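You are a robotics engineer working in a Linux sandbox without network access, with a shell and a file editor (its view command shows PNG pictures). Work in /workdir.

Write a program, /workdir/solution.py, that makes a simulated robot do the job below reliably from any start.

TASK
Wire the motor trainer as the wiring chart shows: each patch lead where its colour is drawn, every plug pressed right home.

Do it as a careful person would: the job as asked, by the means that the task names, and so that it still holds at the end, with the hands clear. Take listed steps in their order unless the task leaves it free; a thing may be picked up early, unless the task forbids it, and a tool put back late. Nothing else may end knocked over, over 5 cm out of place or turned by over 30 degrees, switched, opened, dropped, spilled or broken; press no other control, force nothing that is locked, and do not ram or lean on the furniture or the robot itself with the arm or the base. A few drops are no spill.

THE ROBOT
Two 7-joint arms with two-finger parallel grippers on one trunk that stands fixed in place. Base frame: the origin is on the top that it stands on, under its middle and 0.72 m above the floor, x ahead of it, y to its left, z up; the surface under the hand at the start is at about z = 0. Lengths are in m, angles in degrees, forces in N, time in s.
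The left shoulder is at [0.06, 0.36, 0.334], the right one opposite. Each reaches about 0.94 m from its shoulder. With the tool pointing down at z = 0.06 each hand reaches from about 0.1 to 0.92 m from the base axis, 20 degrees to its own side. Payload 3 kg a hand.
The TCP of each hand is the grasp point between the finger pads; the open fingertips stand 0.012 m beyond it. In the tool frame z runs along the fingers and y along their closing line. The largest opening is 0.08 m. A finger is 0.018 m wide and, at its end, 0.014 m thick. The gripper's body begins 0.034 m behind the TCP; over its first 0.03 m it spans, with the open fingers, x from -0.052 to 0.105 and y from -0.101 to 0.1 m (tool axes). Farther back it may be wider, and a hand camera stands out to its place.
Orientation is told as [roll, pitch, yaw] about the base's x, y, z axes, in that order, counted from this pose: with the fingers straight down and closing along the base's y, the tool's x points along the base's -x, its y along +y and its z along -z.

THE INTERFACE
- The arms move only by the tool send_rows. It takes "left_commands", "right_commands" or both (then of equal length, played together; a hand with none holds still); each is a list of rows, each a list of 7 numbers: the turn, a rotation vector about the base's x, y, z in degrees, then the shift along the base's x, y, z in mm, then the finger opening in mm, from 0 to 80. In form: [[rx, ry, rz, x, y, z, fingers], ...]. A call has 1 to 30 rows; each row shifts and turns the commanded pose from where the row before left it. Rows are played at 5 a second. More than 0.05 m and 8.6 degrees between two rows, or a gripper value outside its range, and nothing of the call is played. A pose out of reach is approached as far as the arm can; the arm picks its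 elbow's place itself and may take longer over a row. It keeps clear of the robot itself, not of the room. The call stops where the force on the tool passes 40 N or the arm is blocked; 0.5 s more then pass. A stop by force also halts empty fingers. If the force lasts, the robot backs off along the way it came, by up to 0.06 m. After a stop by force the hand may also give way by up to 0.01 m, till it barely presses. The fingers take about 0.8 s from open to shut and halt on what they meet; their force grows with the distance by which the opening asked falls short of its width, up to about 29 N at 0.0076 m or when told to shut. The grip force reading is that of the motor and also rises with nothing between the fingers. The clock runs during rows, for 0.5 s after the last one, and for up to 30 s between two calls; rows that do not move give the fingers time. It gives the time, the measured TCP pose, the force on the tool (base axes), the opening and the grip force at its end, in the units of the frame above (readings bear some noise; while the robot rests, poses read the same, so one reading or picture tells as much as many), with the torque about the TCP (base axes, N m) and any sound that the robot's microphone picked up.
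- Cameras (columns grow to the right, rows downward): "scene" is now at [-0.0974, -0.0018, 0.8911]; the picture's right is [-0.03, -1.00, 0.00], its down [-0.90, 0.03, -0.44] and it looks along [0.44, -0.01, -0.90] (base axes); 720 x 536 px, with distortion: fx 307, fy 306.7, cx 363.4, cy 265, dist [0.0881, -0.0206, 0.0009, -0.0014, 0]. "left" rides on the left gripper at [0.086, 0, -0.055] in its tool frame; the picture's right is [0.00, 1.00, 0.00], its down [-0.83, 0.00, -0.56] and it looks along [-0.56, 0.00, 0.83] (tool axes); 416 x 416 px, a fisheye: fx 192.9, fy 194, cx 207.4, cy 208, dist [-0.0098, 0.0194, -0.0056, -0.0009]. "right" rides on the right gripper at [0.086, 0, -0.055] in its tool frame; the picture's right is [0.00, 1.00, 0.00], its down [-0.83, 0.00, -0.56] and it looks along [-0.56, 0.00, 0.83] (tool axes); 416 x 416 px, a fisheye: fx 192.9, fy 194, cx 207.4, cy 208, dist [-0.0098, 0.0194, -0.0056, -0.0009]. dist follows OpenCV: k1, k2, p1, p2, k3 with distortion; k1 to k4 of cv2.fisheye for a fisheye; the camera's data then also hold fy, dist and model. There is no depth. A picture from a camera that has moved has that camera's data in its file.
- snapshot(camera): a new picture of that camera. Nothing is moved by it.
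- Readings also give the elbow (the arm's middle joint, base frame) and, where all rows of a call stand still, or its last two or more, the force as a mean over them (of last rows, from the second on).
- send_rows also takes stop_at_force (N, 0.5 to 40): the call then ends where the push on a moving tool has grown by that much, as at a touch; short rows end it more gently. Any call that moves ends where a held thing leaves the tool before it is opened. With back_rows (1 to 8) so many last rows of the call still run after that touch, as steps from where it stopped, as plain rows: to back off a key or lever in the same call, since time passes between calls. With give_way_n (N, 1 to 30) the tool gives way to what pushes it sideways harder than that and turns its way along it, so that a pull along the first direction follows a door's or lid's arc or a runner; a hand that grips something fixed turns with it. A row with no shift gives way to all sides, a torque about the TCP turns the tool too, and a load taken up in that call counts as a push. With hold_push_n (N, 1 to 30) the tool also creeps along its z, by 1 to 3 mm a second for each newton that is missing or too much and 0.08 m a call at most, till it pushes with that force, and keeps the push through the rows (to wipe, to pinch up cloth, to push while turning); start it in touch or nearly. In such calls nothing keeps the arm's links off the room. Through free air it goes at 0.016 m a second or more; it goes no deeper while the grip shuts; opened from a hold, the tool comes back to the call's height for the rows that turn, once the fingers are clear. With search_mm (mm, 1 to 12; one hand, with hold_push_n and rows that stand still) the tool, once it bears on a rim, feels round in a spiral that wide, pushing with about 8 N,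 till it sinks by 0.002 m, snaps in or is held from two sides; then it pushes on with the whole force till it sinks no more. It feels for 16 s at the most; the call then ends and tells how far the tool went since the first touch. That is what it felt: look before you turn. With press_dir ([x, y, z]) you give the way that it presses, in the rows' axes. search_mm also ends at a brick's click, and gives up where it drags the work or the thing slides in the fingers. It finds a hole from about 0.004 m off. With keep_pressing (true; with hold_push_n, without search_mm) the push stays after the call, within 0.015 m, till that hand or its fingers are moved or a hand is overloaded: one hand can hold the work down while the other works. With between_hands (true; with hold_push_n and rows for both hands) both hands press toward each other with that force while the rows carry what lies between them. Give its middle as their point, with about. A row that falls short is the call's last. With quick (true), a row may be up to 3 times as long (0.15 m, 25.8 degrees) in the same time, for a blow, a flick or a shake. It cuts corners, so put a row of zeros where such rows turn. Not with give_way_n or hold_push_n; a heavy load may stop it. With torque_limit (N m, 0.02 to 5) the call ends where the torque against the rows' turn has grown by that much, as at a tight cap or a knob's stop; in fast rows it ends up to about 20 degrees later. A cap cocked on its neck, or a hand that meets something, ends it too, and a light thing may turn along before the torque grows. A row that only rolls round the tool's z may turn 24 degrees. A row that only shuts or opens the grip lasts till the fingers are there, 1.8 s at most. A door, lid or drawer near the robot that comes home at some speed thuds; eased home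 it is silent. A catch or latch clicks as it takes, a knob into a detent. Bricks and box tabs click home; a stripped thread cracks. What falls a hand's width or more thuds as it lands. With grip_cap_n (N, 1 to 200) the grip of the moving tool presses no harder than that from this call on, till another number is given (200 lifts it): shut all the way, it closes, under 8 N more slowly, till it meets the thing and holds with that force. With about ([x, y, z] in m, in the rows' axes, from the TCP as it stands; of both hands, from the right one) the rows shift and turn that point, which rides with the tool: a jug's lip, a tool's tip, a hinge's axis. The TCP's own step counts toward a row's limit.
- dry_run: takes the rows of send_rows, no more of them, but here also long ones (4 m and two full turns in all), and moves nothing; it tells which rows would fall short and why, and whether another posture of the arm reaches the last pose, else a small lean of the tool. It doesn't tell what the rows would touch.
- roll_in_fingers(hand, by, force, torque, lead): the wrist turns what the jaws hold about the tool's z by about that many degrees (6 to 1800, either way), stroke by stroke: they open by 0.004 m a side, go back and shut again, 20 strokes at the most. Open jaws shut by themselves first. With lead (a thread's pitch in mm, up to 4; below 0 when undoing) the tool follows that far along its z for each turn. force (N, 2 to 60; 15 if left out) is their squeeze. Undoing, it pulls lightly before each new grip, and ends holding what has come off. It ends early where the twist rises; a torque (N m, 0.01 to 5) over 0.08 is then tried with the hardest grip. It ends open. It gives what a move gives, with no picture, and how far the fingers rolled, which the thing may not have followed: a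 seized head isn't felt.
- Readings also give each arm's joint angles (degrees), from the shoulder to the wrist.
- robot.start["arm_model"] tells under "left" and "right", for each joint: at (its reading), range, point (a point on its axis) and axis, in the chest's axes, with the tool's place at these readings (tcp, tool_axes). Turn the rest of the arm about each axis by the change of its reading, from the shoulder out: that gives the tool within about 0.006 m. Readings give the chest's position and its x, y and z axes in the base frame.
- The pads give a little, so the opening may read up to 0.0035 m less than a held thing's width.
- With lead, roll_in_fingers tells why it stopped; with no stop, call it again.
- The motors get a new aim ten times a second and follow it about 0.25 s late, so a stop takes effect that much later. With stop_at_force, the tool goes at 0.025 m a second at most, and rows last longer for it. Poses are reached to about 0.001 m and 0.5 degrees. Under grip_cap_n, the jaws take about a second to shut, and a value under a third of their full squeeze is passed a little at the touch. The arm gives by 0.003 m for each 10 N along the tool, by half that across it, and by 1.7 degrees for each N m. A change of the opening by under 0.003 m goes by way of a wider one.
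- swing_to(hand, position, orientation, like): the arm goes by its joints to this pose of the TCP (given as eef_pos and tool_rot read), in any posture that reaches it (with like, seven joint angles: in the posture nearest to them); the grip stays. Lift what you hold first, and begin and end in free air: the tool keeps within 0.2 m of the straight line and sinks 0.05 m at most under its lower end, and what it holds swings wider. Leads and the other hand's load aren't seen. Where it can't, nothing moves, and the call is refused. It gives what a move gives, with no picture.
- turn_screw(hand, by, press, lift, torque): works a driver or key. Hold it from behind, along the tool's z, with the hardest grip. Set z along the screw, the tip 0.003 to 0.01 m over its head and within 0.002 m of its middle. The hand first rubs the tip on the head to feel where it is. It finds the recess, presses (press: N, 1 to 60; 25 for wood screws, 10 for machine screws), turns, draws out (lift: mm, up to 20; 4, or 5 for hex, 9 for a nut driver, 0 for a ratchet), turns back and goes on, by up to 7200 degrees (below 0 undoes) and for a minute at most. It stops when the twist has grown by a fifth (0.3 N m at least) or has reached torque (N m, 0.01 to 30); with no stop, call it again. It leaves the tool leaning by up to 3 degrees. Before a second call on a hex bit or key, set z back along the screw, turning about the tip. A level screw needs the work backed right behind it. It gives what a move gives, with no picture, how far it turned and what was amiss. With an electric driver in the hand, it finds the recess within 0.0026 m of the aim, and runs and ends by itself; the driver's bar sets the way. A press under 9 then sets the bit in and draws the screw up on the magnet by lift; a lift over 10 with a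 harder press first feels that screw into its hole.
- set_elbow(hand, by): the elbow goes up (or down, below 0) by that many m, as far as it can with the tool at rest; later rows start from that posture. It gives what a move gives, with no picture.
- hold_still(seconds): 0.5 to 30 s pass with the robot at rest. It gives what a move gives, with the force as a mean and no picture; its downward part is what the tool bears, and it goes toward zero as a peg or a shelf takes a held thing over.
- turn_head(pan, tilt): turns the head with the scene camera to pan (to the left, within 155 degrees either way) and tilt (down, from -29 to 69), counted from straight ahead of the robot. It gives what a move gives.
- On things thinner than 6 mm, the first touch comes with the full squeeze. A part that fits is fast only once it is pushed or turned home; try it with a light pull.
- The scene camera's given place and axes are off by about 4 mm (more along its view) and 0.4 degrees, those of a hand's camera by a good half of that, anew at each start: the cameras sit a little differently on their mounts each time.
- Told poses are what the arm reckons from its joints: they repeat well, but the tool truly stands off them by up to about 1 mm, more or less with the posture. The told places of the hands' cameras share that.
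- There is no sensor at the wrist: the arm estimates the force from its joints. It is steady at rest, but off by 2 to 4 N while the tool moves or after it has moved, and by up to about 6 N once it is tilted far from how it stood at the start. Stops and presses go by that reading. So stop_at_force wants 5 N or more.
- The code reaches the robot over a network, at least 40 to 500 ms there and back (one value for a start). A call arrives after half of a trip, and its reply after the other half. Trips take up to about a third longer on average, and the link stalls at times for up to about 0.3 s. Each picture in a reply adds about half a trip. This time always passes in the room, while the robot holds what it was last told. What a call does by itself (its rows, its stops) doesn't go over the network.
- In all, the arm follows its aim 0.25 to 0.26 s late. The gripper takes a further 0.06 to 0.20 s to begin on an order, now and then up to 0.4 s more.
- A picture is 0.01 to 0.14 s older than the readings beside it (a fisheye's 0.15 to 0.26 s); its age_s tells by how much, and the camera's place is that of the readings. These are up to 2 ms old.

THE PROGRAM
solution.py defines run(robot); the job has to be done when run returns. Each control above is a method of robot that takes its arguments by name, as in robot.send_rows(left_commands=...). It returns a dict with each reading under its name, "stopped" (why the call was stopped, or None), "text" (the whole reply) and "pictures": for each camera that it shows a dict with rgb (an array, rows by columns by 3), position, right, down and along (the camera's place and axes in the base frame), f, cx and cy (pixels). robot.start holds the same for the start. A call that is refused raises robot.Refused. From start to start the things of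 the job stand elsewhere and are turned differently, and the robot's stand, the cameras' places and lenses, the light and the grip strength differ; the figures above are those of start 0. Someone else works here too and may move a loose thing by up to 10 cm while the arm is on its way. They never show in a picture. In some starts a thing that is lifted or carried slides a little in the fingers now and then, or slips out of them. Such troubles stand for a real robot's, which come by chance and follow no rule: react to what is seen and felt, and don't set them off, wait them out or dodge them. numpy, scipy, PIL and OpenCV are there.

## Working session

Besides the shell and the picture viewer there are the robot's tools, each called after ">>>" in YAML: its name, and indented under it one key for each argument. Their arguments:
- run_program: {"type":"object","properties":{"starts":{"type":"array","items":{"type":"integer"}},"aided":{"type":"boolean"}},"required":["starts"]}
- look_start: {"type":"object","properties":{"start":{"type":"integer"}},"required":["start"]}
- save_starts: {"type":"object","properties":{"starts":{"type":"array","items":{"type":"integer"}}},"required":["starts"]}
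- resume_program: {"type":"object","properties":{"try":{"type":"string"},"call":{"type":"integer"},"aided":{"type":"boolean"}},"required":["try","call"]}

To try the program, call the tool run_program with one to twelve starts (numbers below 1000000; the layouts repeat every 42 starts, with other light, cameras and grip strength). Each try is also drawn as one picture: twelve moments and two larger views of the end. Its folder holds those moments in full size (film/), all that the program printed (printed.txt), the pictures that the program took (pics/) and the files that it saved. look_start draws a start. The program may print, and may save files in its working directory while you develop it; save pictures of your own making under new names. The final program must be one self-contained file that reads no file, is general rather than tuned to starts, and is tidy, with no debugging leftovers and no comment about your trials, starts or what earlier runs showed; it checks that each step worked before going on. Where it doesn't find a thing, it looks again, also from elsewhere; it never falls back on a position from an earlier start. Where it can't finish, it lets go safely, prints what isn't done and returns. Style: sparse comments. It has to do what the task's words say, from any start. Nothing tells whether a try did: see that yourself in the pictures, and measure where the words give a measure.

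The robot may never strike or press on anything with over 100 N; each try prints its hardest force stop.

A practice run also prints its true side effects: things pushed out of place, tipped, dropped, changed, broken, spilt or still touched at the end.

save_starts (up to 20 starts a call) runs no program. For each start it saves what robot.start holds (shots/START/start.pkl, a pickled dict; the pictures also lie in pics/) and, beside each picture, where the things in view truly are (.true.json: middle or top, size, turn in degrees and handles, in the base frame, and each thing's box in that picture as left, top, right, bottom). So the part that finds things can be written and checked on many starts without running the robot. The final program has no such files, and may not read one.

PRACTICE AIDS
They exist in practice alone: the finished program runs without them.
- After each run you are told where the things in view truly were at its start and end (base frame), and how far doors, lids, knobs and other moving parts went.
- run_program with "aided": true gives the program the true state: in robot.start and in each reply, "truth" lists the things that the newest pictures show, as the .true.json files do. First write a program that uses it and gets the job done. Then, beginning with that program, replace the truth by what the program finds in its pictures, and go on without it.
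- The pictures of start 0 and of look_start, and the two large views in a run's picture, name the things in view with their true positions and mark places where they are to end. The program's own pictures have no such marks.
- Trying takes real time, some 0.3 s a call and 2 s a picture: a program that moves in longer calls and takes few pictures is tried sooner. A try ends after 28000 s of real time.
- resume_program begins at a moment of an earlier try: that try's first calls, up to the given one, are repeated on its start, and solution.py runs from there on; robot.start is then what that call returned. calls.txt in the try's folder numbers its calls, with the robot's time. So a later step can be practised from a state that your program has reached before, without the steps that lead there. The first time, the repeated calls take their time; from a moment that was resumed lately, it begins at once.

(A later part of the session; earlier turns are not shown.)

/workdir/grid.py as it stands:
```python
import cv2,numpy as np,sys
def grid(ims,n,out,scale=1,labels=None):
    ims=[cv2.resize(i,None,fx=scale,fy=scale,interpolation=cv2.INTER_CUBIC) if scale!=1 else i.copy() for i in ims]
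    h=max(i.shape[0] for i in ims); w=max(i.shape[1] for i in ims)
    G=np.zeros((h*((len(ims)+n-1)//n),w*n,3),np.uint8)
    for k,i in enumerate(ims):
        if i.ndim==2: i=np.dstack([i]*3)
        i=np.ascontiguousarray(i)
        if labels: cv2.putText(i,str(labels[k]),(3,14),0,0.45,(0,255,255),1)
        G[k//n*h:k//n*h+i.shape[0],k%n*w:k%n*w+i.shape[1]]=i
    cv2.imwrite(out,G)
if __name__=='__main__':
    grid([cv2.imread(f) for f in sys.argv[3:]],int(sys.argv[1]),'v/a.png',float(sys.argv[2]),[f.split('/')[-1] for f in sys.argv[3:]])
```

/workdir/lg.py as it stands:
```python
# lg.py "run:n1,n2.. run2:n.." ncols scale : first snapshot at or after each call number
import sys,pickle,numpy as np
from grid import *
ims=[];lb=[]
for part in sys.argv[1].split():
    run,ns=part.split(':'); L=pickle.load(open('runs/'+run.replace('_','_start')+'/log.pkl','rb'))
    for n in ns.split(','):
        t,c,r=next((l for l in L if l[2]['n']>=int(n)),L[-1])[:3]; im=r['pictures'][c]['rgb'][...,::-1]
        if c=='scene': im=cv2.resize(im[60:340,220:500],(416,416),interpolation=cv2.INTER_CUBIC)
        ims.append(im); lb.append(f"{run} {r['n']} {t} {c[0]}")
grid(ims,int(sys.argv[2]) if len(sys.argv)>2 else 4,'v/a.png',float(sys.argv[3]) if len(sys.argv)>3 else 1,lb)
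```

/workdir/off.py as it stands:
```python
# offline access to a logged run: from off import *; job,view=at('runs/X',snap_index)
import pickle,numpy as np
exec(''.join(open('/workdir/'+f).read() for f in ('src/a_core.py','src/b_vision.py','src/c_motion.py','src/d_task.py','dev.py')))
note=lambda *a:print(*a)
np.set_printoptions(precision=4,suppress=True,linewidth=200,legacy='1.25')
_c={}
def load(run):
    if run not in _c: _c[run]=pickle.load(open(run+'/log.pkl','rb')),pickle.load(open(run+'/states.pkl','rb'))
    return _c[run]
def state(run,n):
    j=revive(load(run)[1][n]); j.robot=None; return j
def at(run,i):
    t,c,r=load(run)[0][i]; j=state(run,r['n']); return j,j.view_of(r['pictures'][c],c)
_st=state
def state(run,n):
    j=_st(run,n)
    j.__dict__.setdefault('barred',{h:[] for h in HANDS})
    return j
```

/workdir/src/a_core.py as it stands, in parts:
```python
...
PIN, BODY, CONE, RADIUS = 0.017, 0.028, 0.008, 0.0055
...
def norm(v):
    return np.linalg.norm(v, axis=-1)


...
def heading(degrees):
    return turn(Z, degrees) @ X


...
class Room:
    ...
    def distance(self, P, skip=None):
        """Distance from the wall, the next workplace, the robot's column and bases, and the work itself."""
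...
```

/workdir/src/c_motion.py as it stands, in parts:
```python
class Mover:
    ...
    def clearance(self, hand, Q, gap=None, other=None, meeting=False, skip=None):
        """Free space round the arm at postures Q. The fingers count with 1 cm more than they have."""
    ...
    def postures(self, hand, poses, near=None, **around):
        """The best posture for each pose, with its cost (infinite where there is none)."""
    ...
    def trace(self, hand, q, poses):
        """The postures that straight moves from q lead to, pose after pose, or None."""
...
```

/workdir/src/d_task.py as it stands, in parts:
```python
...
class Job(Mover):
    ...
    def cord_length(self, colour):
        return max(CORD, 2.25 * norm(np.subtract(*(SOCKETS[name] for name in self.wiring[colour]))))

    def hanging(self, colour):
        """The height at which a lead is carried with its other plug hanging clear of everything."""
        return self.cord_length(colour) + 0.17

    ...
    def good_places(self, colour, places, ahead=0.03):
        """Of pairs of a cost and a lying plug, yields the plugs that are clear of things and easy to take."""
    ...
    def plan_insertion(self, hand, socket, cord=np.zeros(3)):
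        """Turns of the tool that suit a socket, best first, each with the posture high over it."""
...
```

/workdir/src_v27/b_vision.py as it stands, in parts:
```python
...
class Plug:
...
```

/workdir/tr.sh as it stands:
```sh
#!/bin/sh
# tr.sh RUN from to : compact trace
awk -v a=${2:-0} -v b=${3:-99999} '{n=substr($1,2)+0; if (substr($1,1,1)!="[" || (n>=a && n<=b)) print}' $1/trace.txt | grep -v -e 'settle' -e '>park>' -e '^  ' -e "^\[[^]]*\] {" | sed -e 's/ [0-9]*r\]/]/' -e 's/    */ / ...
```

```bash
cd /workdir && sh tr.sh runs/028_start38 490 545 220; sh tr.sh runs/028_start38 735 775 220; ls runs/028_start38 runs/028_start38/film
```

```text
[490 872s] insert>draw_in>line r [0.3533, 0.0481, 0.1359] [0, 0, -135] F [-0.5, 0.5, 0.2] gap 0.0112 
[491 874s] insert>feel_home>line r [0.3525, 0.0489, 0.085] [0, 0, -135] F [0.9, 1.4, 1.6] gap 0.0112 
[492 874s] snap 73 right insert>feel_home
[493 875s] insert>feel_home>line r [0.3393, 0.0545, 0.0851] [0, 0, -135] F [1.4, 0.7, 0.8] gap 0.0112 
[494 878s] insert>feel_home>line r [0.3396, 0.0533, 0.0713] [0, 0, -135] F [-0.1, 0.6, 2.0] gap 0.0112 the force on the tool changed by as much as was asked; the
[495 879s] insert>feel_home>line r [0.3393, 0.0538, 0.0795] [0, 0, -135] F [0.4, 0.1, 0.5] gap 0.0112 
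[496 880s] insert>feel_home>line r [0.3628, 0.0403, 0.085] [0, 0, -135] F [-1.2, 1.4, 0.9] gap 0.0112 
[497 883s] insert>feel_home>line r [0.3631, 0.0399, 0.0711] [0, 0, -135] F [-0.3, 1.1, 1.3] gap 0.0112 the force on the tool changed by as much as was asked; the
[498 884s] insert>feel_home>line r [0.3627, 0.04, 0.0795] [0, 0, -135] F [-0.3, 1.3, 0.0] gap 0.0112 
[498 884s] felt [-0.0007 -0.0009]
[499 885s] insert>press>line r [0.3525, 0.049, 0.0774] [0, 0, -135] F [1.9, 0.5, 0.4] gap 0.0112 
[500 887s] insert>press>line r [0.3534, 0.0489, 0.0552] [0, 0, -135] F [0.9, 0.3, 2.2] gap 0.0112 heard: snap the force on the tool changed by as much as was asked; the 
[500 887s] short [0.0003 0.0005 0.0001] True
[501 888s] insert>let_go>grip r [0.3526, 0.0489, 0.0554] [0, 0, -135] F [0.8, 1.1, 1.8] gap 0.0198 
[502 890s] insert>let_go>ease>line r [0.3526, 0.0484, 0.0802] [0, 0, -135] F [-0.9, 2.8, -0.5] gap 0.0202 
[503 892s] insert>let_go>ease>line r [0.3738, 0.0704, 0.1153] [0, 0, -135] F [-0.7, -0.3, 0.6] gap 0.0202 
[504 899s] insert>let_go>rise>ease>line r [0.3734, 0.0697, 0.2646] [0, 0, -135] F [-1.0, 0.8, 0.0] gap 0.0202 
[506 900s] snap 74 right insert>let_go
[507 906s] choose>locate>survey>swing r [0.2335, 0.2482, 0.1657] [2, 14, 28] F [0.5, 1.4, 0.3] gap 0.0202 
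[509 907s] snap 75 right choose>locate>survey
[510 910s] choose>locate>survey>swing r [0.3479, 0.2287, 0.1541] [-15, 21, -30] F [-0.1, 0.8, 0.5] gap 0.0202 
[512 910s] snap 76 right choose>locate>survey
[513 914s] choose><genexpr>>lies_on>swing r [0.3913, 0.071, 0.1836] [-6, 19, -25] F [0.0, 1.4, 1.2] gap 0.0202 
[514 916s] choose><genexpr>>lies_on>swing r [0.4422, -0.267, 0.0759] [2, 9, -19] F [-1.2, 2.3, 1.1] gap 0.0202 
[516 916s] snap 77 right choose><genexpr>>lies_on
[516 916s] CROSS orange 2 black 1.5
[516 916s] ===== black
[516 916s] black [(([0.2461, 0.2433, 0.0068]), ([ 0.9995,  0.0093, -0.0308]), 0.83), (([0.157 , 0.157 , 0.0058]), ([ 0.0118, -0.9998, -0.0165]), 0.77)]
[516 916s] cost 0.9956585209506216 0 V
[517 919s] aim_at>go_above>grip r [0.4423, -0.2669, 0.0758] [2, 9, -19] F [-0.1, 1.8, 0.6] gap 0.022 
[518 921s] aim_at>go_above>swing r [0.4638, -0.2451, 0.1597] [2, 8, -17] F [0.5, 1.2, 0.8] gap 0.022 
[519 922s] aim_at>go_above>swing r [0.2569, 0.084, 0.0763] [-3, 5, 76] F [24.7, -19.8, 5.9] gap 0.0241 stopped (right hand): the force on the tool passed its limit at 71 N (the readings are fro
[519 922s] TROUBLE the right arm did not get where it was sent
[520 924s] recover>withdraw>ease>line r [0.2609, 0.0804, 0.0843] [-3, 6, 76] F [14.6, -7.8, -2.3] gap 0.0241 the force on the tool changed by as much as was asked; the 
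[521 931s] recover>withdraw>ease>grip r [0.264, 0.0766, 0.0828] [-4, 6, 77] F [4.7, -6.6, 1.6] gap 0.0497 
[521 931s] TROUBLE something holds the right hand back
[522 933s] recover>withdraw>ease>line r [0.263, 0.0746, 0.092] [-3, 6, 77] F [6.2, -5.9, -3.0] gap 0.0497 the force on the tool changed by as much as was asked; the 
[523 934s] recover>withdraw>ease>grip r [0.263, 0.0746, 0.092] [-3, 6, 77] F [6.2, -5.9, -2.8] gap 0.0497 
[523 934s] TROUBLE something holds the right hand back
[524 935s] recover>withdraw>ease>line r [0.2631, 0.0717, 0.0996] [-2, 6, 78] F [3.0, -3.3, -3.5] gap 0.0497 the force on the tool changed by as much as was asked; the 
[525 936s] recover>withdraw>ease>grip r [0.2633, 0.072, 0.0993] [-2, 6, 78] F [3.3, -3.3, -2.7] gap 0.0497 
[525 936s] TROUBLE something holds the right hand back
[526 939s] recover>withdraw>rise>ease>line r [0.2679, 0.0633, 0.1282] [-4, 7, 79] F [10.6, -9.1, -6.7] gap 0.076 heard: pop the force on the tool changed by as much as was asked; the 
[527 940s] recover>withdraw>rise>ease>grip r [0.2679, 0.0633, 0.1281] [-4, 7, 79] F [10.8, -9.3, -6.7] gap 0.076 
[527 940s] TROUBLE something holds the right hand back
[528 942s] recover>withdraw>rise>ease>line r [0.2705, 0.0581, 0.1444] [-6, 8, 80] F [8.8, -6.9, -8.3] gap 0.0767 the force on the tool changed by as much as was asked; the 
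[529 943s] recover>withdraw>rise>ease>grip r [0.2706, 0.0581, 0.1443] [-6, 8, 80] F [9.0, -7.2, -8.4] gap 0.0767 
[529 943s] TROUBLE something holds the right hand back
[530 945s] recover>withdraw>rise>ease>line r [0.2737, 0.051, 0.1562] [-7, 8, 80] F [7.4, -4.6, -8.4] gap 0.077 the force on the tool changed by as much as was asked; the 
[531 946s] recover>withdraw>rise>ease>grip r [0.2738, 0.0509, 0.156] [-7, 8, 80] F [7.2, -4.9, -8.5] gap 0.077 
[531 946s] TROUBLE something holds the right hand back
[532 948s] recover>withdraw>line r [0.2791, 0.0423, 0.1725] [-11, 9, 81] F [7.4, -4.8, -12.3] gap 0.0763 the force on the tool passed its limit at 46 N (the reading
[533 952s] recover>withdraw r [0.2077, -0.8944, 0.4126] [3, 4, -61] F [0.6, 0.9, -0.2] gap 0.0745 heard: thud 
[534 957s] inspect>swing l [0.4016, 0.2892, 0.2887] [-16, -1, -27] F [0.4, 0.2, -1.8] gap 0.022 
[535 958s] inspect>swing l [0.3374, 0.1062, 0.1921] [-15, 2, -43] F [0.7, 1.1, 0.7] gap 0.022 
[537 959s] snap 78 left inspect
[538 962s] inspect>swing l [0.3154, 0.0488, 0.2092] [7, -6, 4] F [0.6, 1.9, -1.2] gap 0.022 
[540 963s] snap 79 left inspect
[541 966s] inspect>swing l [0.3379, -0.0307, 0.1652] [39, 5, 12] F [-1.4, -0.2, 3.1] gap 0.022 
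[543 967s] snap 80 left inspect
[543 967s] +12 red 0.59 2 2.15
[543 967s] V+ red 0.61 0 2.23
[543 967s] COUNT orange -0.44 13 1.46
[543 967s] ENC orange -0.34 0 0.72
[543 967s] IN yellow -0.33 0 0.66
[543 967s] PWM yellow -0.41 0 1.29
[543 967s] B green -0.44 0 1.49
[543 967s] M1 green 0.46 1 2.31
[543 967s] A blue 0.63 2 2.41
[543 967s] M2 blue 0.54 0 0.73
[543 967s] GND black -0.23 1 2.49
[543 967s] 0 V black -0.23 1 1.27
[544 969s] choose>locate>survey>swing l [0.4072, 0.0226, 0.1979] [0, 19, 1] F [-0.1, -1.3, 0.4] gap 0.022 
[735 1317s] choose>locate>survey>swing r [0.4693, 0.1731, 0.2013] [-9, 16, -21] F [1.0, 1.4, 0.2] gap 0.0198 
[737 1318s] snap 107 right choose>locate>survey
[738 1321s] choose><genexpr>>lies_on>swing r [0.4426, 0.0986, 0.1283] [0, 3, -29] F [0.8, 2.1, 0.7] gap 0.0198 
[740 1322s] snap 108 right choose><genexpr>>lies_on
[740 1322s] CROSS orange 0 yellow 0
[740 1322s] ===== yellow
[740 1322s] yellow [(([0.385 , 0.189 , 0.0428]), ([0.4194, 0.9078, 0.0057]), 0.71)]
[740 1322s] cost 1.1441240936827943 IN
[743 1333s] aim_at>go_above>swing l [0.4152, 0.2989, 0.2321] [2, 1, -96] F [-0.6, -0.3, -0.9] gap 0.0216 
[744 1334s] aim_at>go_above>swing l [0.3898, 0.1993, 0.1097] [0, 0, -115] F [-0.5, 0.9, 0.3] gap 0.0216 
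[746 1335s] snap 109 left aim_at
[747 1337s] pick>line l [0.3901, 0.1997, 0.0717] [0, 0, -115] F [0.2, -0.1, -0.3] gap 0.0216 
[748 1338s] pick>line l [0.3908, 0.1996, 0.0513] [0, 0, -115] F [-1.1, 1.3, 3.3] gap 0.022 the force on the tool changed by as much as was asked; the c
[749 1339s] pick>line l [0.3907, 0.1996, 0.0516] [0, 0, -115] F [-1.2, 1.7, 0.1] gap 0.0216 
[750 1341s] pick>grip l [0.3905, 0.1997, 0.0521] [0, 0, -115] F [-1.4, 2.8, 1.2] gap 0.0032 
[751 1342s] pick>line l [0.3901, 0.1997, 0.0904] [0, 0, -115] F [0.3, 0.4, -1.2] gap 0.0032 
[752 1343s] pick>rise>line l [0.3902, 0.1995, 0.1095] [0, 0, -115] F [-0.2, 1.0, -2.8] gap 0.0032 
[753 1346s] hand_over>swing l [0.3494, 0.2334, 0.1534] [-22, -29, -105] F [-0.1, 0.2, 0.4] gap 0.0029 heard: pop stopped (left hand): the force on the tool passed its limit at 53 N (the readings are from
[753 1346s] TROUBLE the left arm did not get where it was sent
[754 1349s] recover>put_down>swing l [0.4258, 0.3125, 0.1202] [0, 0, -120] F [-2.4, -0.4, -1.3] gap 0.0029 
[755 1350s] recover>put_down>line l [0.4257, 0.312, 0.0292] [0, 0, -120] F [-0.1, 0.7, 0.7] gap 0.0029 
[756 1352s] recover>put_down>line l [0.4254, 0.3123, 0.0169] [0, 0, -120] F [-1.2, 0.5, 0.5] gap 0.0029 the force on the tool changed by as much as was asked; the c
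[757 1353s] recover>put_down>let_go>grip l [0.4255, 0.3122, 0.0169] [0, 0, -120] F [-0.8, 0.4, 0.1] gap 0.0198 
[758 1355s] recover>put_down>let_go>ease>line l [0.4255, 0.3124, 0.0419] [0, 0, -120] F [0.0, -1.4, -2.4] gap 0.0198 
[759 1360s] recover>put_down>let_go>rise>ease>line l [0.425, 0.3124, 0.1402] [0, 0, -120] F [-0.3, -0.5, -2.4] gap 0.0198 
[761 1360s] snap 110 left recover>put_down>let_go
[762 1364s] recover>withdraw>ease>line l [0.4259, 0.3124, 0.1908] [0, 0, -120] F [-0.5, -0.4, -1.8] gap 0.0198 
[763 1369s] recover>withdraw>rise>ease>line l [0.4251, 0.3127, 0.3007] [0, 0, -120] F [-0.2, 0.6, -2.0] gap 0.0198 
[764 1370s] recover>withdraw>grip l [0.4251, 0.3127, 0.3005] [0, 0, -120] F [0.2, 0.4, -2.0] gap 0.0788 
[766 1378s] inspect>swing r [0.3955, -0.3262, 0.3361] [-18, -9, -37] F [0.2, 0.9, 1.3] gap 0.0198 
[767 1381s] inspect>swing r [0.3225, 0.1372, 0.1839] [-24, -2, -22] F [-0.6, 2.7, 0.6] gap 0.0198 
[769 1382s] snap 111 right inspect
[770 1384s] inspect>swing r [0.2707, 0.0973, 0.192] [-15, -7, 23] F [-0.4, 1.3, 0.5] gap 0.0198 
[772 1385s] snap 112 right inspect
[773 1388s] inspect>swing r [0.3073, 0.0086, 0.1819] [18, -3, 28] F [1.3, 0.7, 1.7] gap 0.0198 
[775 1389s] snap 113 right inspect
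[775 1389s] +12 red -0.31 0 1.99
[775 1389s] V+ red 0.71 1 2.06
[775 1389s] COUNT orange -0.45 13 1.49
[775 1389s] ENC orange -0.43 13 1.73
[775 1389s] IN yellow -0.49 13 2.49
[775 1389s] PWM yellow 0.69 1 1.49
[775 1389s] B green 0.62 0 2.32
[775 1389s] M1 green 0.49 0 2.28
[775 1389s] A blue 0.71 0 2.41
[775 1389s] M2 blue 0.46 1 1.64
[775 1389s] GND black -0.21 1 2.24
[775 1389s] 0 V black -0.24 2 2.21
runs/028_start38:
calls.txt
film
film.png
log.pkl
pics
printed.txt
solution.py
states.pkl
trace.txt

runs/028_start38/film:
00_0s.png
01_47s.png
02_123s.png
03_204s.png
04_320s.png
05_499s.png
06_764s.png
07_948s.png
08_1177s.png
09_1453s.png
10_1989s.png
11_2244s.png
```

```bash
cd /workdir && grep -n -e ===== -e TROUBLE -e cost -e REFUSED runs/028_start38/trace.txt | cut -d: -f2- | cut -c1-120; python3 lg.py "028_38:700,715,730,737,746,761,769,775" 4 0.9
```

```text
[47 72s 69r] ===== red
[47 72s 69r] cost 1.6363339252237352 +12
[100 170s 171r] ===== red
[100 170s 171r] cost 1.2791835960787266 V+
[152 262s 268r] ===== blue
[152 262s 269r] cost 3.6891421291805333 None
[192 325s 317r] ===== green
[192 325s 318r] cost 2.1566235389292876 M1
[247 422s 407r] ===== green
[247 422s 407r] cost 3.949242097527534 None
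[270 455s 434r] ===== green
[270 455s 434r] cost 1.7344611445778098 B
[339 581s 541r] ===== black
[339 581s 542r] cost 4.565350981193507 None
[370 643s 586r] ===== yellow
[370 643s 586r] cost 4.943336848044286 None
[384 672s 605r] REFUSED swing_to put_down>swing it found no way there; nothing moved {'hand': 'left', 'position': [0.421
[407 706s 628r] ===== blue
[407 706s 628r] cost 1.4515824504480377 M2
[464 818s 723r] ===== blue
[464 818s 723r] cost 1.50009345424136 A
[516 916s 826r] ===== black
[516 916s 826r] cost 0.9956585209506216 0 V
[519 922s 830r] TROUBLE the right arm did not get where it was sent
[521 931s 842r] TROUBLE something holds the right hand back
[523 934s 846r] TROUBLE something holds the right hand back
[525 936s 849r] TROUBLE something holds the right hand back
[527 940s 855r] TROUBLE something holds the right hand back
[529 943s 859r] TROUBLE something holds the right hand back
[531 946s 863r] TROUBLE something holds the right hand back
[549 973s 889r] ===== green
[549 973s 889r] cost inf None
[585 1042s 972r] ===== green
[585 1042s 973r] cost 0.5155460010852464 B
[595 1061s 997r] REFUSED swing_to hand_over>swing it found no way there; nothing moved {'hand': 'right', 'position': [0.
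[642 1142s 1092r] ===== yellow
[642 1142s 1092r] cost 1.2235750717134048 PWM
[704 1254s 1200r] ===== yellow
[704 1254s 1201r] cost inf None
[740 1322s 1263r] ===== yellow
[740 1322s 1264r] cost 1.1441240936827943 IN
[753 1346s 1290r] TROUBLE the left arm did not get where it was sent
[799 1424s 1342r] ===== yellow
[799 1424s 1342r] cost 1.3028839498669795 IN
[881 1587s 1534r] ===== red
[881 1587s 1535r] cost inf None
[966 1743s 1681r] ===== orange
[966 1743s 1681r] cost 3.6569947243741243 ENC
[980 1768s 1702r] TROUBLE the orange plug has turned in the fingers
[1007 1822s 1738r] ===== red
[1007 1822s 1739r] cost 0.5978143425394876 +12
[1055 1919s 1838r] ===== black
[1055 1919s 1839r] cost 1.7521194476988615 0 V
[1105 2016s 1986r] ===== black
[1105 2016s 1987r] cost 1.1703590326191287 GND
[1153 2100s 2102r] ===== orange
[1153 2100s 2102r] cost 2.682383763778217 ENC
```

View /workdir/v/a.png

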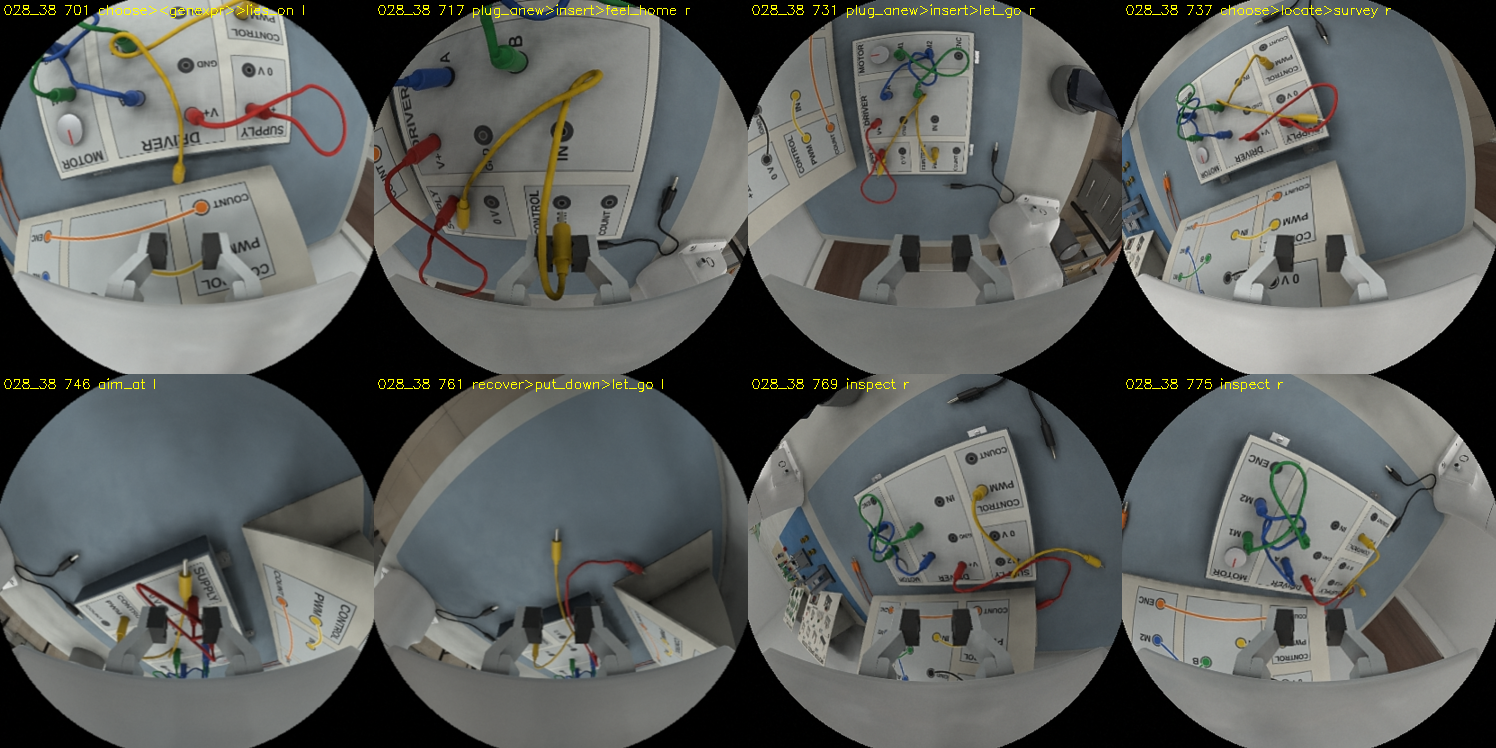

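```bash
cd /workdir && sh tr.sh runs/028_start38 642 732 150 | grep -v feel_home
```

```text
[642 1142s] snap 93 left choose><genexpr>>lies_on
[642 1142s] CROSS black 1 yellow 1
[642 1142s] ===== yellow
[642 1142s] yellow [(([0.4503, 0.3969, 0.0058]), ([0.9436, 0.3309, 0.0071]), 0.84), (([0.4494, 0.3684, 0.0059]), ([ 0.9833, -0.182 ,  0.003 ]), 0.82)]
[642 1142s] cost 1.2235750717134048 PWM
[643 1144s] aim_at>go_above>grip l [0.4978, 0.4341, 0.0727] [2, 10, 41] F [-1.0, 0.2, 0.1] gap 0.0245 
[644 1148s] aim_at>go_above>swing l [0.4612, 0.4006, 0.0734] [0, 0, -160] F [-0.1, 0.2, -0.9] gap 0.022 
[646 1149s] snap 94 left aim_at
[647 1151s] pick>line l [0.4608, 0.4005, 0.0358] [0, 1, -161] F [-0.8, -0.3, 0.3] gap 0.022 
[648 1152s] pick>line l [0.4606, 0.4008, 0.0133] [0, 1, -161] F [-0.6, 0.4, -0.4] gap 0.022 
[649 1154s] pick>grip l [0.4609, 0.4009, 0.0143] [0, 1, -161] F [-1.8, 0.8, -0.1] gap 0.0029 
[650 1155s] pick>line l [0.4601, 0.4008, 0.0535] [0, 1, -161] F [-0.2, -0.6, -1.1] gap 0.0029 
[651 1158s] pick>rise>line l [0.4592, 0.4003, 0.4406] [0, 1, -161] F [-1.0, -0.6, -1.1] gap 0.0029 
[652 1162s] hand_over>swing l [0.356, 0.0099, 0.4237] [-26, -55, -90] F [2.4, -0.5, -3.5] gap 0.0029 
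[653 1163s] hand_over>grip r [0.2079, -0.8944, 0.4121] [3, 4, -61] F [0.7, 0.4, 0.7] gap 0.0259 
[654 1166s] hand_over>swing r [0.2615, -0.7395, 0.4502] [12, 2, -54] F [0.7, 1.2, 0.4] gap 0.0259 
[655 1168s] hand_over>swing r [0.339, -0.046, 0.5029] [32, 14, -22] F [0.5, -0.5, 0.9] gap 0.0259 
[657 1169s] snap 95 right hand_over
[657 1169s] in hand [ 0.0027 -0.0008 -0.0184] 0.7044991739892078
[657 1169s] roll 135
[658 1171s] hand_over>line r [0.3433, -0.0271, 0.5071] [14, 34, -67] F [0.5, 0.8, 0.4] gap 0.0259 
[659 1172s] hand_over>line r [0.3481, -0.0194, 0.4754] [14, 34, -67] F [1.2, -0.2, 1.0] gap 0.0259 
[660 1174s] hand_over>line r [0.3522, -0.0125, 0.4439] [14, 34, -67] F [1.3, 1.5, 0.2] gap 0.0259 
[661 1176s] hand_over>grip r [0.3524, -0.0127, 0.444] [14, 34, -67] F [1.6, 1.0, -0.2] gap 0.0112 
[662 1177s] hand_over>grip l [0.356, 0.0098, 0.4233] [-26, -55, -91] F [0.8, 0.1, -2.7] gap 0.0216 
[663 1180s] hand_over>ease>line l [0.3829, 0.0539, 0.4543] [-26, -55, -91] F [1.0, 0.1, -2.2] gap 0.0216 
[666 1191s] insert>trail>go_over>swing r [0.2785, 0.1471, 0.1354] [0, 0, -15] F [0.2, 1.1, 0.7] gap 0.0112 
[674 1202s] felt [-0.0018 -0.0015]
[675 1203s] insert>press>line r [0.2791, 0.1488, 0.0761] [0, 0, -15] F [0.1, 1.0, 0.8] gap 0.0112 
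[676 1205s] insert>press>line r [0.2789, 0.1488, 0.0686] [0, 0, -15] F [-1.8, 1.0, 0.7] gap 0.0112 the force on the tool changed by as much as was ask
[676 1205s] short [-0. 0.0004  0.0144] False
[677 1210s] insert>press r [0.2782, 0.1484, 0.0542] [0, 0, -15] F [-0.7, 0.3, 1.2] gap 0.0112 heard: snap it sank and bears again, or is held from two
[677 1210s] short [-0.0007 -0. 0. ] True
[678 1211s] insert>let_go>grip r [0.2783, 0.1484, 0.0542] [0, 0, -15] F [-0.5, 0.6, 1.0] gap 0.0202 
[679 1213s] insert>let_go>ease>line r [0.2778, 0.1481, 0.079] [0, 0, -15] F [-0.3, 0.3, 0.7] gap 0.0202 
[680 1216s] insert>let_go>ease>line r [0.2492, 0.1559, 0.1138] [0, 0, -15] F [-0.2, 0.7, -1.0] gap 0.0202 
[681 1222s] insert>let_go>rise>ease>line r [0.2489, 0.1561, 0.2648] [0, 0, -15] F [0.8, -0.3, 0.0] gap 0.0202 
[683 1223s] snap 97 right insert>let_go
[687 1234s] choose>locate>survey>swing l [0.4914, 0.3331, 0.1871] [-5, -2, -12] F [0.7, 1.0, -1.9] gap 0.0216 
[689 1235s] snap 98 left choose>locate>survey
[690 1239s] choose>locate>survey>swing l [0.4682, 0.3196, 0.1781] [16, -6, 45] F [-0.3, -0.6, 0.6] gap 0.0216 
[692 1240s] snap 99 left choose>locate>survey
[693 1243s] choose>locate>survey>swing l [0.3986, 0.2689, 0.1635] [0, 6, -2] F [-0.3, 0.4, 0.6] gap 0.0216 
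[695 1244s] snap 100 left choose>locate>survey
[696 1247s] choose>locate>survey>swing l [0.4979, 0.0231, 0.1883] [8, 3, -12] F [-1.8, 0.5, 1.3] gap 0.0216 
[698 1248s] snap 101 left choose>locate>survey
[699 1250s] choose><genexpr>>lies_on>swing l [0.4389, 0.0691, 0.1239] [6, 5, -6] F [-1.1, -1.5, 0.8] gap 0.0216 
[701 1251s] snap 102 left choose><genexpr>>lies_on
[701 1251s] CROSS orange 0 yellow 0
[702 1253s] choose><genexpr>>lies_on>swing l [0.4776, 0.0728, 0.0984] [3, 4, -7] F [-2.1, -0.5, -0.2] gap 0.0216 
[704 1254s] snap 103 left choose><genexpr>>lies_on
[704 1254s] CROSS black 1.5 yellow 1
[704 1254s] ===== yellow
[704 1254s] yellow [(([0.4493, 0.0688, 0.0134]), ([ 0.9207, -0.3236,  0.2183]), 0.57)]
[704 1254s] cost inf None
[707 1261s] plug_anew>grip r [0.2088, -0.8947, 0.4125] [3, 4, -61] F [-0.7, 1.6, 0.1] gap 0.0202 
[708 1265s] plug_anew>go_over>swing r [0.4083, -0.2574, 0.4189] [-13, -4, 24] F [-1.2, 0.5, 0.9] gap 0.0202 
[709 1268s] plug_anew>go_over>swing r [0.2797, 0.1476, 0.1357] [0, 0, 75] F [1.0, 1.1, 0.4] gap 0.0202 
[710 1270s] plug_anew>line r [0.2786, 0.1482, 0.095] [0, 0, 75] F [0.2, -0.1, 1.6] gap 0.0202 
[711 1273s] plug_anew>line r [0.2786, 0.1486, 0.0581] [0, 0, 75] F [-0.4, 0.9, 1.5] gap 0.0202 
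[712 1274s] plug_anew>grip r [0.2788, 0.1486, 0.0581] [0, 0, 75] F [0.3, 0.8, 1.6] gap 0.0108 
[713 1276s] plug_anew>pull>line r [0.2786, 0.1478, 0.0884] [0, 0, 75] F [-1.7, 1.1, -0.5] gap 0.0108 heard: pop 
[714 1279s] plug_anew>rise>line r [0.2795, 0.1477, 0.4398] [0, 0, 75] F [-0.5, 1.4, -0.1] gap 0.0108 
[715 1284s] plug_anew>insert>trail>go_over>swing r [0.2796, 0.1477, 0.1366] [0, 0, 90] F [-0.6, 1.4, 0.4] gap 0.0108 
[723 1294s] felt [0.0021 0.0023]
[724 1295s] plug_anew>insert>press>line r [0.2794, 0.1484, 0.0797] [0, 0, 90] F [-0.1, 1.1, 0.1] gap 0.0108 
[725 1297s] plug_anew>insert>press>line r [0.279, 0.149, 0.058] [0, 0, 90] F [-0.4, 0.1, 0.5] gap 0.0108 heard: snap the force on the tool changed by 
[725 1297s] short [ 0.0001  0.0006 -0.0001] True
[726 1298s] plug_anew>insert>let_go>grip r [0.279, 0.149, 0.0579] [0, 0, 90] F [-0.8, 0.4, 0.4] gap 0.0198 
[727 1300s] plug_anew>insert>let_go>ease>line r [0.2786, 0.1482, 0.0825] [0, 0, 90] F [-1.2, 1.7, -0.1] gap 0.0198 
[728 1303s] plug_anew>insert>let_go>ease>line r [0.2789, 0.118, 0.1171] [0, 0, 90] F [-0.5, 1.4, -0.1] gap 0.0198 
[729 1309s] plug_anew>insert>let_go>rise>ease>line r [0.2793, 0.1182, 0.265] [0, 0, 90] F [-0.6, 1.6, 0.1] gap 0.0198 
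[731 1310s] snap 105 right plug_anew>insert>let_go
[732 1314s] choose>locate>survey>swing r [0.4196, 0.0925, 0.2133] [-14, 3, -18] F [-0.1, 0.1, 0.6] gap 0.0198 
```

```bash
cd /workdir && cat > t30.py <<'E'
from off import *
S=load('runs/028_start38')[1]
print(sorted(k for k in S if 655<k<720))
j=state('runs/028_start38',668)
print(j.room.trainer,j.room.chart,j.room.filled, j.room.bases)
j0=state('runs/028_start38',657)
colour,hand,socket='yellow','right','PWM'
j.now=dict(j.now); 
j.now['right_joint angles']=j0.now['right_joint angles']
self=j
target, length = self.room.socket(socket) * [1, 1, 0], self.cord_length(colour)
places = []
for yaw, away in product(range(0, 360, 10), (0.19, 0.21, 0.23)):
    plug = Plug(target + away * heading(yaw) + RADIUS * Z, heading(yaw))
    if self.room.distance(plug.at(0.09)) > 0.03 and -0.4 < plug.at(0.07)[1] < 0.45:
        places.append((0, plug))
print([ (round(np.degrees(np.arctan2(p.pin[1],p.pin[0])))) for _,p in places])
for place in self.good_places(colour, places, ahead=0.07):
    away = norm((place.face - target)[:2])
    low = np.sqrt(max((length - 0.04) ** 2 - away ** 2, 0.125 ** 2))
    steps = ((away + 0.065, self.hanging(colour)), (away + 0.065, length + 0.05), (away + 0.04, length - 0.06),
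             (away - 0.08, low), (0, low), (0, 0.136))
    print('place',place.face,place.pin)
    for R, q in self.plan_insertion(hand, socket, place.pin):
        points = [target + d * place.pin + z * Z for d, z in steps]
        (q1,),(c,)=self.postures(hand,[(points[0],R)],q)
        path=self.trace(hand,q1,[(p,R) for p in points[1:]]) if np.isfinite(c) else None
        print('   ',R[:,0],points[0],c,None if path is None else self.clearance(hand,path))
E
python3 t30.py
```

```text
[657, 668, 683, 689, 692, 695, 698, 701, 704, 717]
[ 0.3149  0.0698 -0.1163] [ 0.4705 -0.0136  3.8789] {'+12': 'red', 'V+': 'red', 'M2': 'blue', 'A': 'blue', 'M1': 'green', 'B': 'green'} [array([0.0598, 0.36  , 0.3341]), array([ 0.06  , -0.36  ,  0.3341])]
[20, 20, 20, 30, 30, 30, 40, 40, 40, 50, 50, 50, 60, 60, 60, 70, 70, 70, 80, 80, 80, 90, 90, 90, 100, 100, 100, 110, 110, 110, 160, 160, 160, 170, 170, 170, 180, 180, 180, -170, -170, -170, -130, -130, -130, -120, -120, -120, -110, -110, -110, -100, -100, -100, -90, -90, -90, -80, -80, -80, -70, -70, -70, -60, -60, -60]
place [0.4553 0.2954 0.0055] [0.766  0.6428 0.    ]
    [-0.7071 -0.7071  0.    ] [0.505  0.3372 0.44  ] inf None
    [-0.866 -0.5    0.   ] [0.505  0.3372 0.44  ] inf None
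    [-0.5   -0.866  0.   ] [0.505  0.3372 0.44  ] inf None
    [-0.9659 -0.2588  0.    ] [0.505  0.3372 0.44  ] inf None
    [-0.2588 -0.9659  0.    ] [0.505  0.3372 0.44  ] inf None
    [-1.  0.  0.] [0.505  0.3372 0.44  ] inf None
place [0.344  0.3261 0.0055] [0.342  0.9397 0.    ]
    [-0.2588 -0.9659  0.    ] [0.3663 0.3872 0.44  ] inf None
    [-0.5   -0.866  0.   ] [0.3663 0.3872 0.44  ] inf None
    [-0. -1.  0.] [0.3663 0.3872 0.44  ] inf None
    [-0.7071 -0.7071  0.    ] [0.3663 0.3872 0.44  ] inf None
    [ 0.2588 -0.9659  0.    ] [0.3663 0.3872 0.44  ] inf None
    [-0.866 -0.5    0.   ] [0.3663 0.3872 0.44  ] inf None
place [0.3509 0.3449 0.0055] [0.342  0.9397 0.    ]
    [-0.2588 -0.9659  0.    ] [0.3731 0.406  0.44  ] inf None
    [-0.5   -0.866  0.   ] [0.3731 0.406  0.44  ] inf None
    [-0. -1.  0.] [0.3731 0.406  0.44  ] inf None
    [-0.7071 -0.7071  0.    ] [0.3731 0.406  0.44  ] inf None
    [ 0.2588 -0.9659  0.    ] [0.3731 0.406  0.44  ] inf None
    [-0.866 -0.5    0.   ] [0.3731 0.406  0.44  ] inf None
place [0.3577 0.3637 0.0055] [0.342  0.9397 0.    ]
    [-0.2588 -0.9659  0.    ] [0.38   0.4248 0.44  ] inf None
    [-0.5   -0.866  0.   ] [0.38   0.4248 0.44  ] inf None
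    [-0. -1.  0.] [0.38   0.4248 0.44  ] inf None
    [-0.7071 -0.7071  0.    ] [0.38   0.4248 0.44  ] inf None
    [ 0.2588 -0.9659  0.    ] [0.38   0.4248 0.44  ] inf None
    [-0.866 -0.5    0.   ] [0.38   0.4248 0.44  ] inf None
place [0.4399 0.2825 0.0055] [0.766  0.6428 0.    ]
    [-0.7071 -0.7071  0.    ] [0.4897 0.3243 0.44  ] inf None
    [-0.866 -0.5    0.   ] [0.4897 0.3243 0.44  ] inf None
    [-0.5   -0.866  0.   ] [0.4897 0.3243 0.44  ] inf None
    [-0.9659 -0.2588  0.    ] [0.4897 0.3243 0.44  ] inf None
    [-0.2588 -0.9659  0.    ] [0.4897 0.3243 0.44  ] inf None
    [-1.  0.  0.] [0.4897 0.3243 0.44  ] inf None
place [0.319  0.3741 0.0055] [0.1736 0.9848 0.    ]
    [-0.2588 -0.9659  0.    ] [0.3303 0.4381 0.44  ] inf None
    [-0. -1.  0.] [0.3303 0.4381 0.44  ] inf None
    [-0.5   -0.866  0.   ] [0.3303 0.4381 0.44  ] inf None
    [ 0.2588 -0.9659  0.    ] [0.3303 0.4381 0.44  ] inf None
    [-0.7071 -0.7071  0.    ] [0.3303 0.4381 0.44  ] inf None
    [ 0.5   -0.866  0.   ] [0.3303 0.4381 0.44  ] inf None
place [0.2791 0.3375 0.0055] [0. 1. 0.]
    [-0. -1.  0.] [0.2791 0.4025 0.44  ] inf None
    [-0.2588 -0.9659  0.    ] [0.2791 0.4025 0.44  ] inf None
    [ 0.2588 -0.9659  0.    ] [0.2791 0.4025 0.44  ] inf None
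    [-0.5   -0.866  0.   ] [0.2791 0.4025 0.44  ] inf None
    [ 0.5   -0.866  0.   ] [0.2791 0.4025 0.44  ] inf None
    [-0.7071 -0.7071  0.    ] [0.2791 0.4025 0.44  ] inf None
place [0.3121 0.3347 0.0055] [0.1736 0.9848 0.    ]
    [-0.2588 -0.9659  0.    ] [0.3233 0.3987 0.44  ] inf None
    [-0. -1.  0.] [0.3233 0.3987 0.44  ] inf None
    [-0.5   -0.866  0.   ] [0.3233 0.3987 0.44  ] inf None
    [ 0.2588 -0.9659  0.    ] [0.3233 0.3987 0.44  ] inf None
    [-0.7071 -0.7071  0.    ] [0.3233 0.3987 0.44  ] inf None
    [ 0.5   -0.866  0.   ] [0.3233 0.3987 0.44  ] inf None
place [0.2791 0.3575 0.0055] [0. 1. 0.]
    [-0. -1.  0.] [0.2791 0.4225 0.44  ] inf None
    [-0.2588 -0.9659  0.    ] [0.2791 0.4225 0.44  ] inf None
    [ 0.2588 -0.9659  0.    ] [0.2791 0.4225 0.44  ] inf None
    [-0.5   -0.866  0.   ] [0.2791 0.4225 0.44  ] inf None
    [ 0.5   -0.866  0.   ] [0.2791 0.4225 0.44  ] inf None
    [-0.7071 -0.7071  0.    ] [0.2791 0.4225 0.44  ] inf None
place [0.2791 0.3775 0.0055] [0. 1. 0.]
    [-0. -1.  0.] [0.2791 0.4425 0.44  ] inf None
    [-0.2588 -0.9659  0.    ] [0.2791 0.4425 0.44  ] inf None
    [ 0.2588 -0.9659  0.    ] [0.2791 0.4425 0.44  ] inf None
    [-0.5   -0.866  0.   ] [0.2791 0.4425 0.44  ] inf None
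    [ 0.5   -0.866  0.   ] [0.2791 0.4425 0.44  ] inf None
    [-0.7071 -0.7071  0.    ] [0.2791 0.4425 0.44  ] inf None
place [0.3155 0.3544 0.0055] [0.1736 0.9848 0.    ]
    [-0.2588 -0.9659  0.    ] [0.3268 0.4184 0.44  ] inf None
    [-0. -1.  0.] [0.3268 0.4184 0.44  ] inf None
    [-0.5   -0.866  0.   ] [0.3268 0.4184 0.44  ] inf None
    [ 0.2588 -0.9659  0.    ] [0.3268 0.4184 0.44  ] inf None
    [-0.7071 -0.7071  0.    ] [0.3268 0.4184 0.44  ] inf None
    [ 0.5   -0.866  0.   ] [0.3268 0.4184 0.44  ] inf None
place [0.4012 0.2931 0.0055] [0.6428 0.766  0.    ]
    [-0.7071 -0.7071  0.    ] [0.443  0.3429 0.44  ] inf None
    [-0.5   -0.866  0.   ] [0.443  0.3429 0.44  ] inf None
    [-0.866 -0.5    0.   ] [0.443  0.3429 0.44  ] inf None
    [-0.2588 -0.9659  0.    ] [0.443  0.3429 0.44  ] inf None
    [-0.9659 -0.2588  0.    ] [0.443  0.3429 0.44  ] inf None
    [-0. -1.  0.] [0.443  0.3429 0.44  ] inf None
place [0.414  0.3084 0.0055] [0.6428 0.766  0.    ]
    [-0.7071 -0.7071  0.    ] [0.4558 0.3582 0.44  ] inf None
    [-0.5   -0.866  0.   ] [0.4558 0.3582 0.44  ] inf None
    [-0.866 -0.5    0.   ] [0.4558 0.3582 0.44  ] inf None
    [-0.2588 -0.9659  0.    ] [0.4558 0.3582 0.44  ] inf None
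    [-0.9659 -0.2588  0.    ] [0.4558 0.3582 0.44  ] inf None
    [-0. -1.  0.] [0.4558 0.3582 0.44  ] inf None
place [0.4269 0.3237 0.0055] [0.6428 0.766  0.    ]
    [-0.7071 -0.7071  0.    ] [0.4687 0.3735 0.44  ] inf None
    [-0.5   -0.866  0.   ] [0.4687 0.3735 0.44  ] inf None
    [-0.866 -0.5    0.   ] [0.4687 0.3735 0.44  ] inf None
    [-0.2588 -0.9659  0.    ] [0.4687 0.3735 0.44  ] inf None
    [-0.9659 -0.2588  0.    ] [0.4687 0.3735 0.44  ] inf None
    [-0. -1.  0.] [0.4687 0.3735 0.44  ] inf None
place [0.3741 0.3121 0.0055] [0.5   0.866 0.   ]
    [-0.5   -0.866  0.   ] [0.4066 0.3684 0.44  ] inf None
    [-0.7071 -0.7071  0.    ] [0.4066 0.3684 0.44  ] inf None
    [-0.2588 -0.9659  0.    ] [0.4066 0.3684 0.44  ] inf None
    [-0.866 -0.5    0.   ] [0.4066 0.3684 0.44  ] inf None
    [-0. -1.  0.] [0.4066 0.3684 0.44  ] inf None
    [-0.9659 -0.2588  0.    ] [0.4066 0.3684 0.44  ] inf None
place [0.3841 0.3294 0.0055] [0.5   0.866 0.   ]
    [-0.5   -0.866  0.   ] [0.4166 0.3857 0.44  ] inf None
    [-0.7071 -0.7071  0.    ] [0.4166 0.3857 0.44  ] inf None
    [-0.2588 -0.9659  0.    ] [0.4166 0.3857 0.44  ] inf None
    [-0.866 -0.5    0.   ] [0.4166 0.3857 0.44  ] inf None
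    [-0. -1.  0.] [0.4166 0.3857 0.44  ] inf None
    [-0.9659 -0.2588  0.    ] [0.4166 0.3857 0.44  ] inf None
place [0.3941 0.3467 0.0055] [0.5   0.866 0.   ]
    [-0.5   -0.866  0.   ] [0.4266 0.403  0.44  ] inf None
    [-0.7071 -0.7071  0.    ] [0.4266 0.403  0.44  ] inf None
    [-0.2588 -0.9659  0.    ] [0.4266 0.403  0.44  ] inf None
    [-0.866 -0.5    0.   ] [0.4266 0.403  0.44  ] inf None
    [-0. -1.  0.] [0.4266 0.403  0.44  ] inf None
    [-0.9659 -0.2588  0.    ] [0.4266 0.403  0.44  ] inf None
place [ 0.1641 -0.0516  0.0055] [-0.5   -0.866  0.   ]
    [0.5   0.866 0.   ] [ 0.1316 -0.1079  0.44  ] 1.4126539759094143 [0.0033 0.002  0.002  0.0121 0.0214 0.0219]
    [0.7071 0.7071 0.    ] [ 0.1316 -0.1079  0.44  ] 1.3003670571015258 [0.0033 0.002  0.002  0.0121 0.0214 0.0219]
    [0.2588 0.9659 0.    ] [ 0.1316 -0.1079  0.44  ] 2.7013319812761223 None
    [0.866 0.5   0.   ] [ 0.1316 -0.1079  0.44  ] 1.3003714975112923 [0.0033 0.002  0.002  0.0121 0.0214 0.0219]
    [0. 1. 0.] [ 0.1316 -0.1079  0.44  ] inf None
    [0.9659 0.2588 0.    ] [ 0.1316 -0.1079  0.44  ] 1.3003752465906482 [0.0033 0.002  0.002  0.0121 0.0214 0.0219]
```

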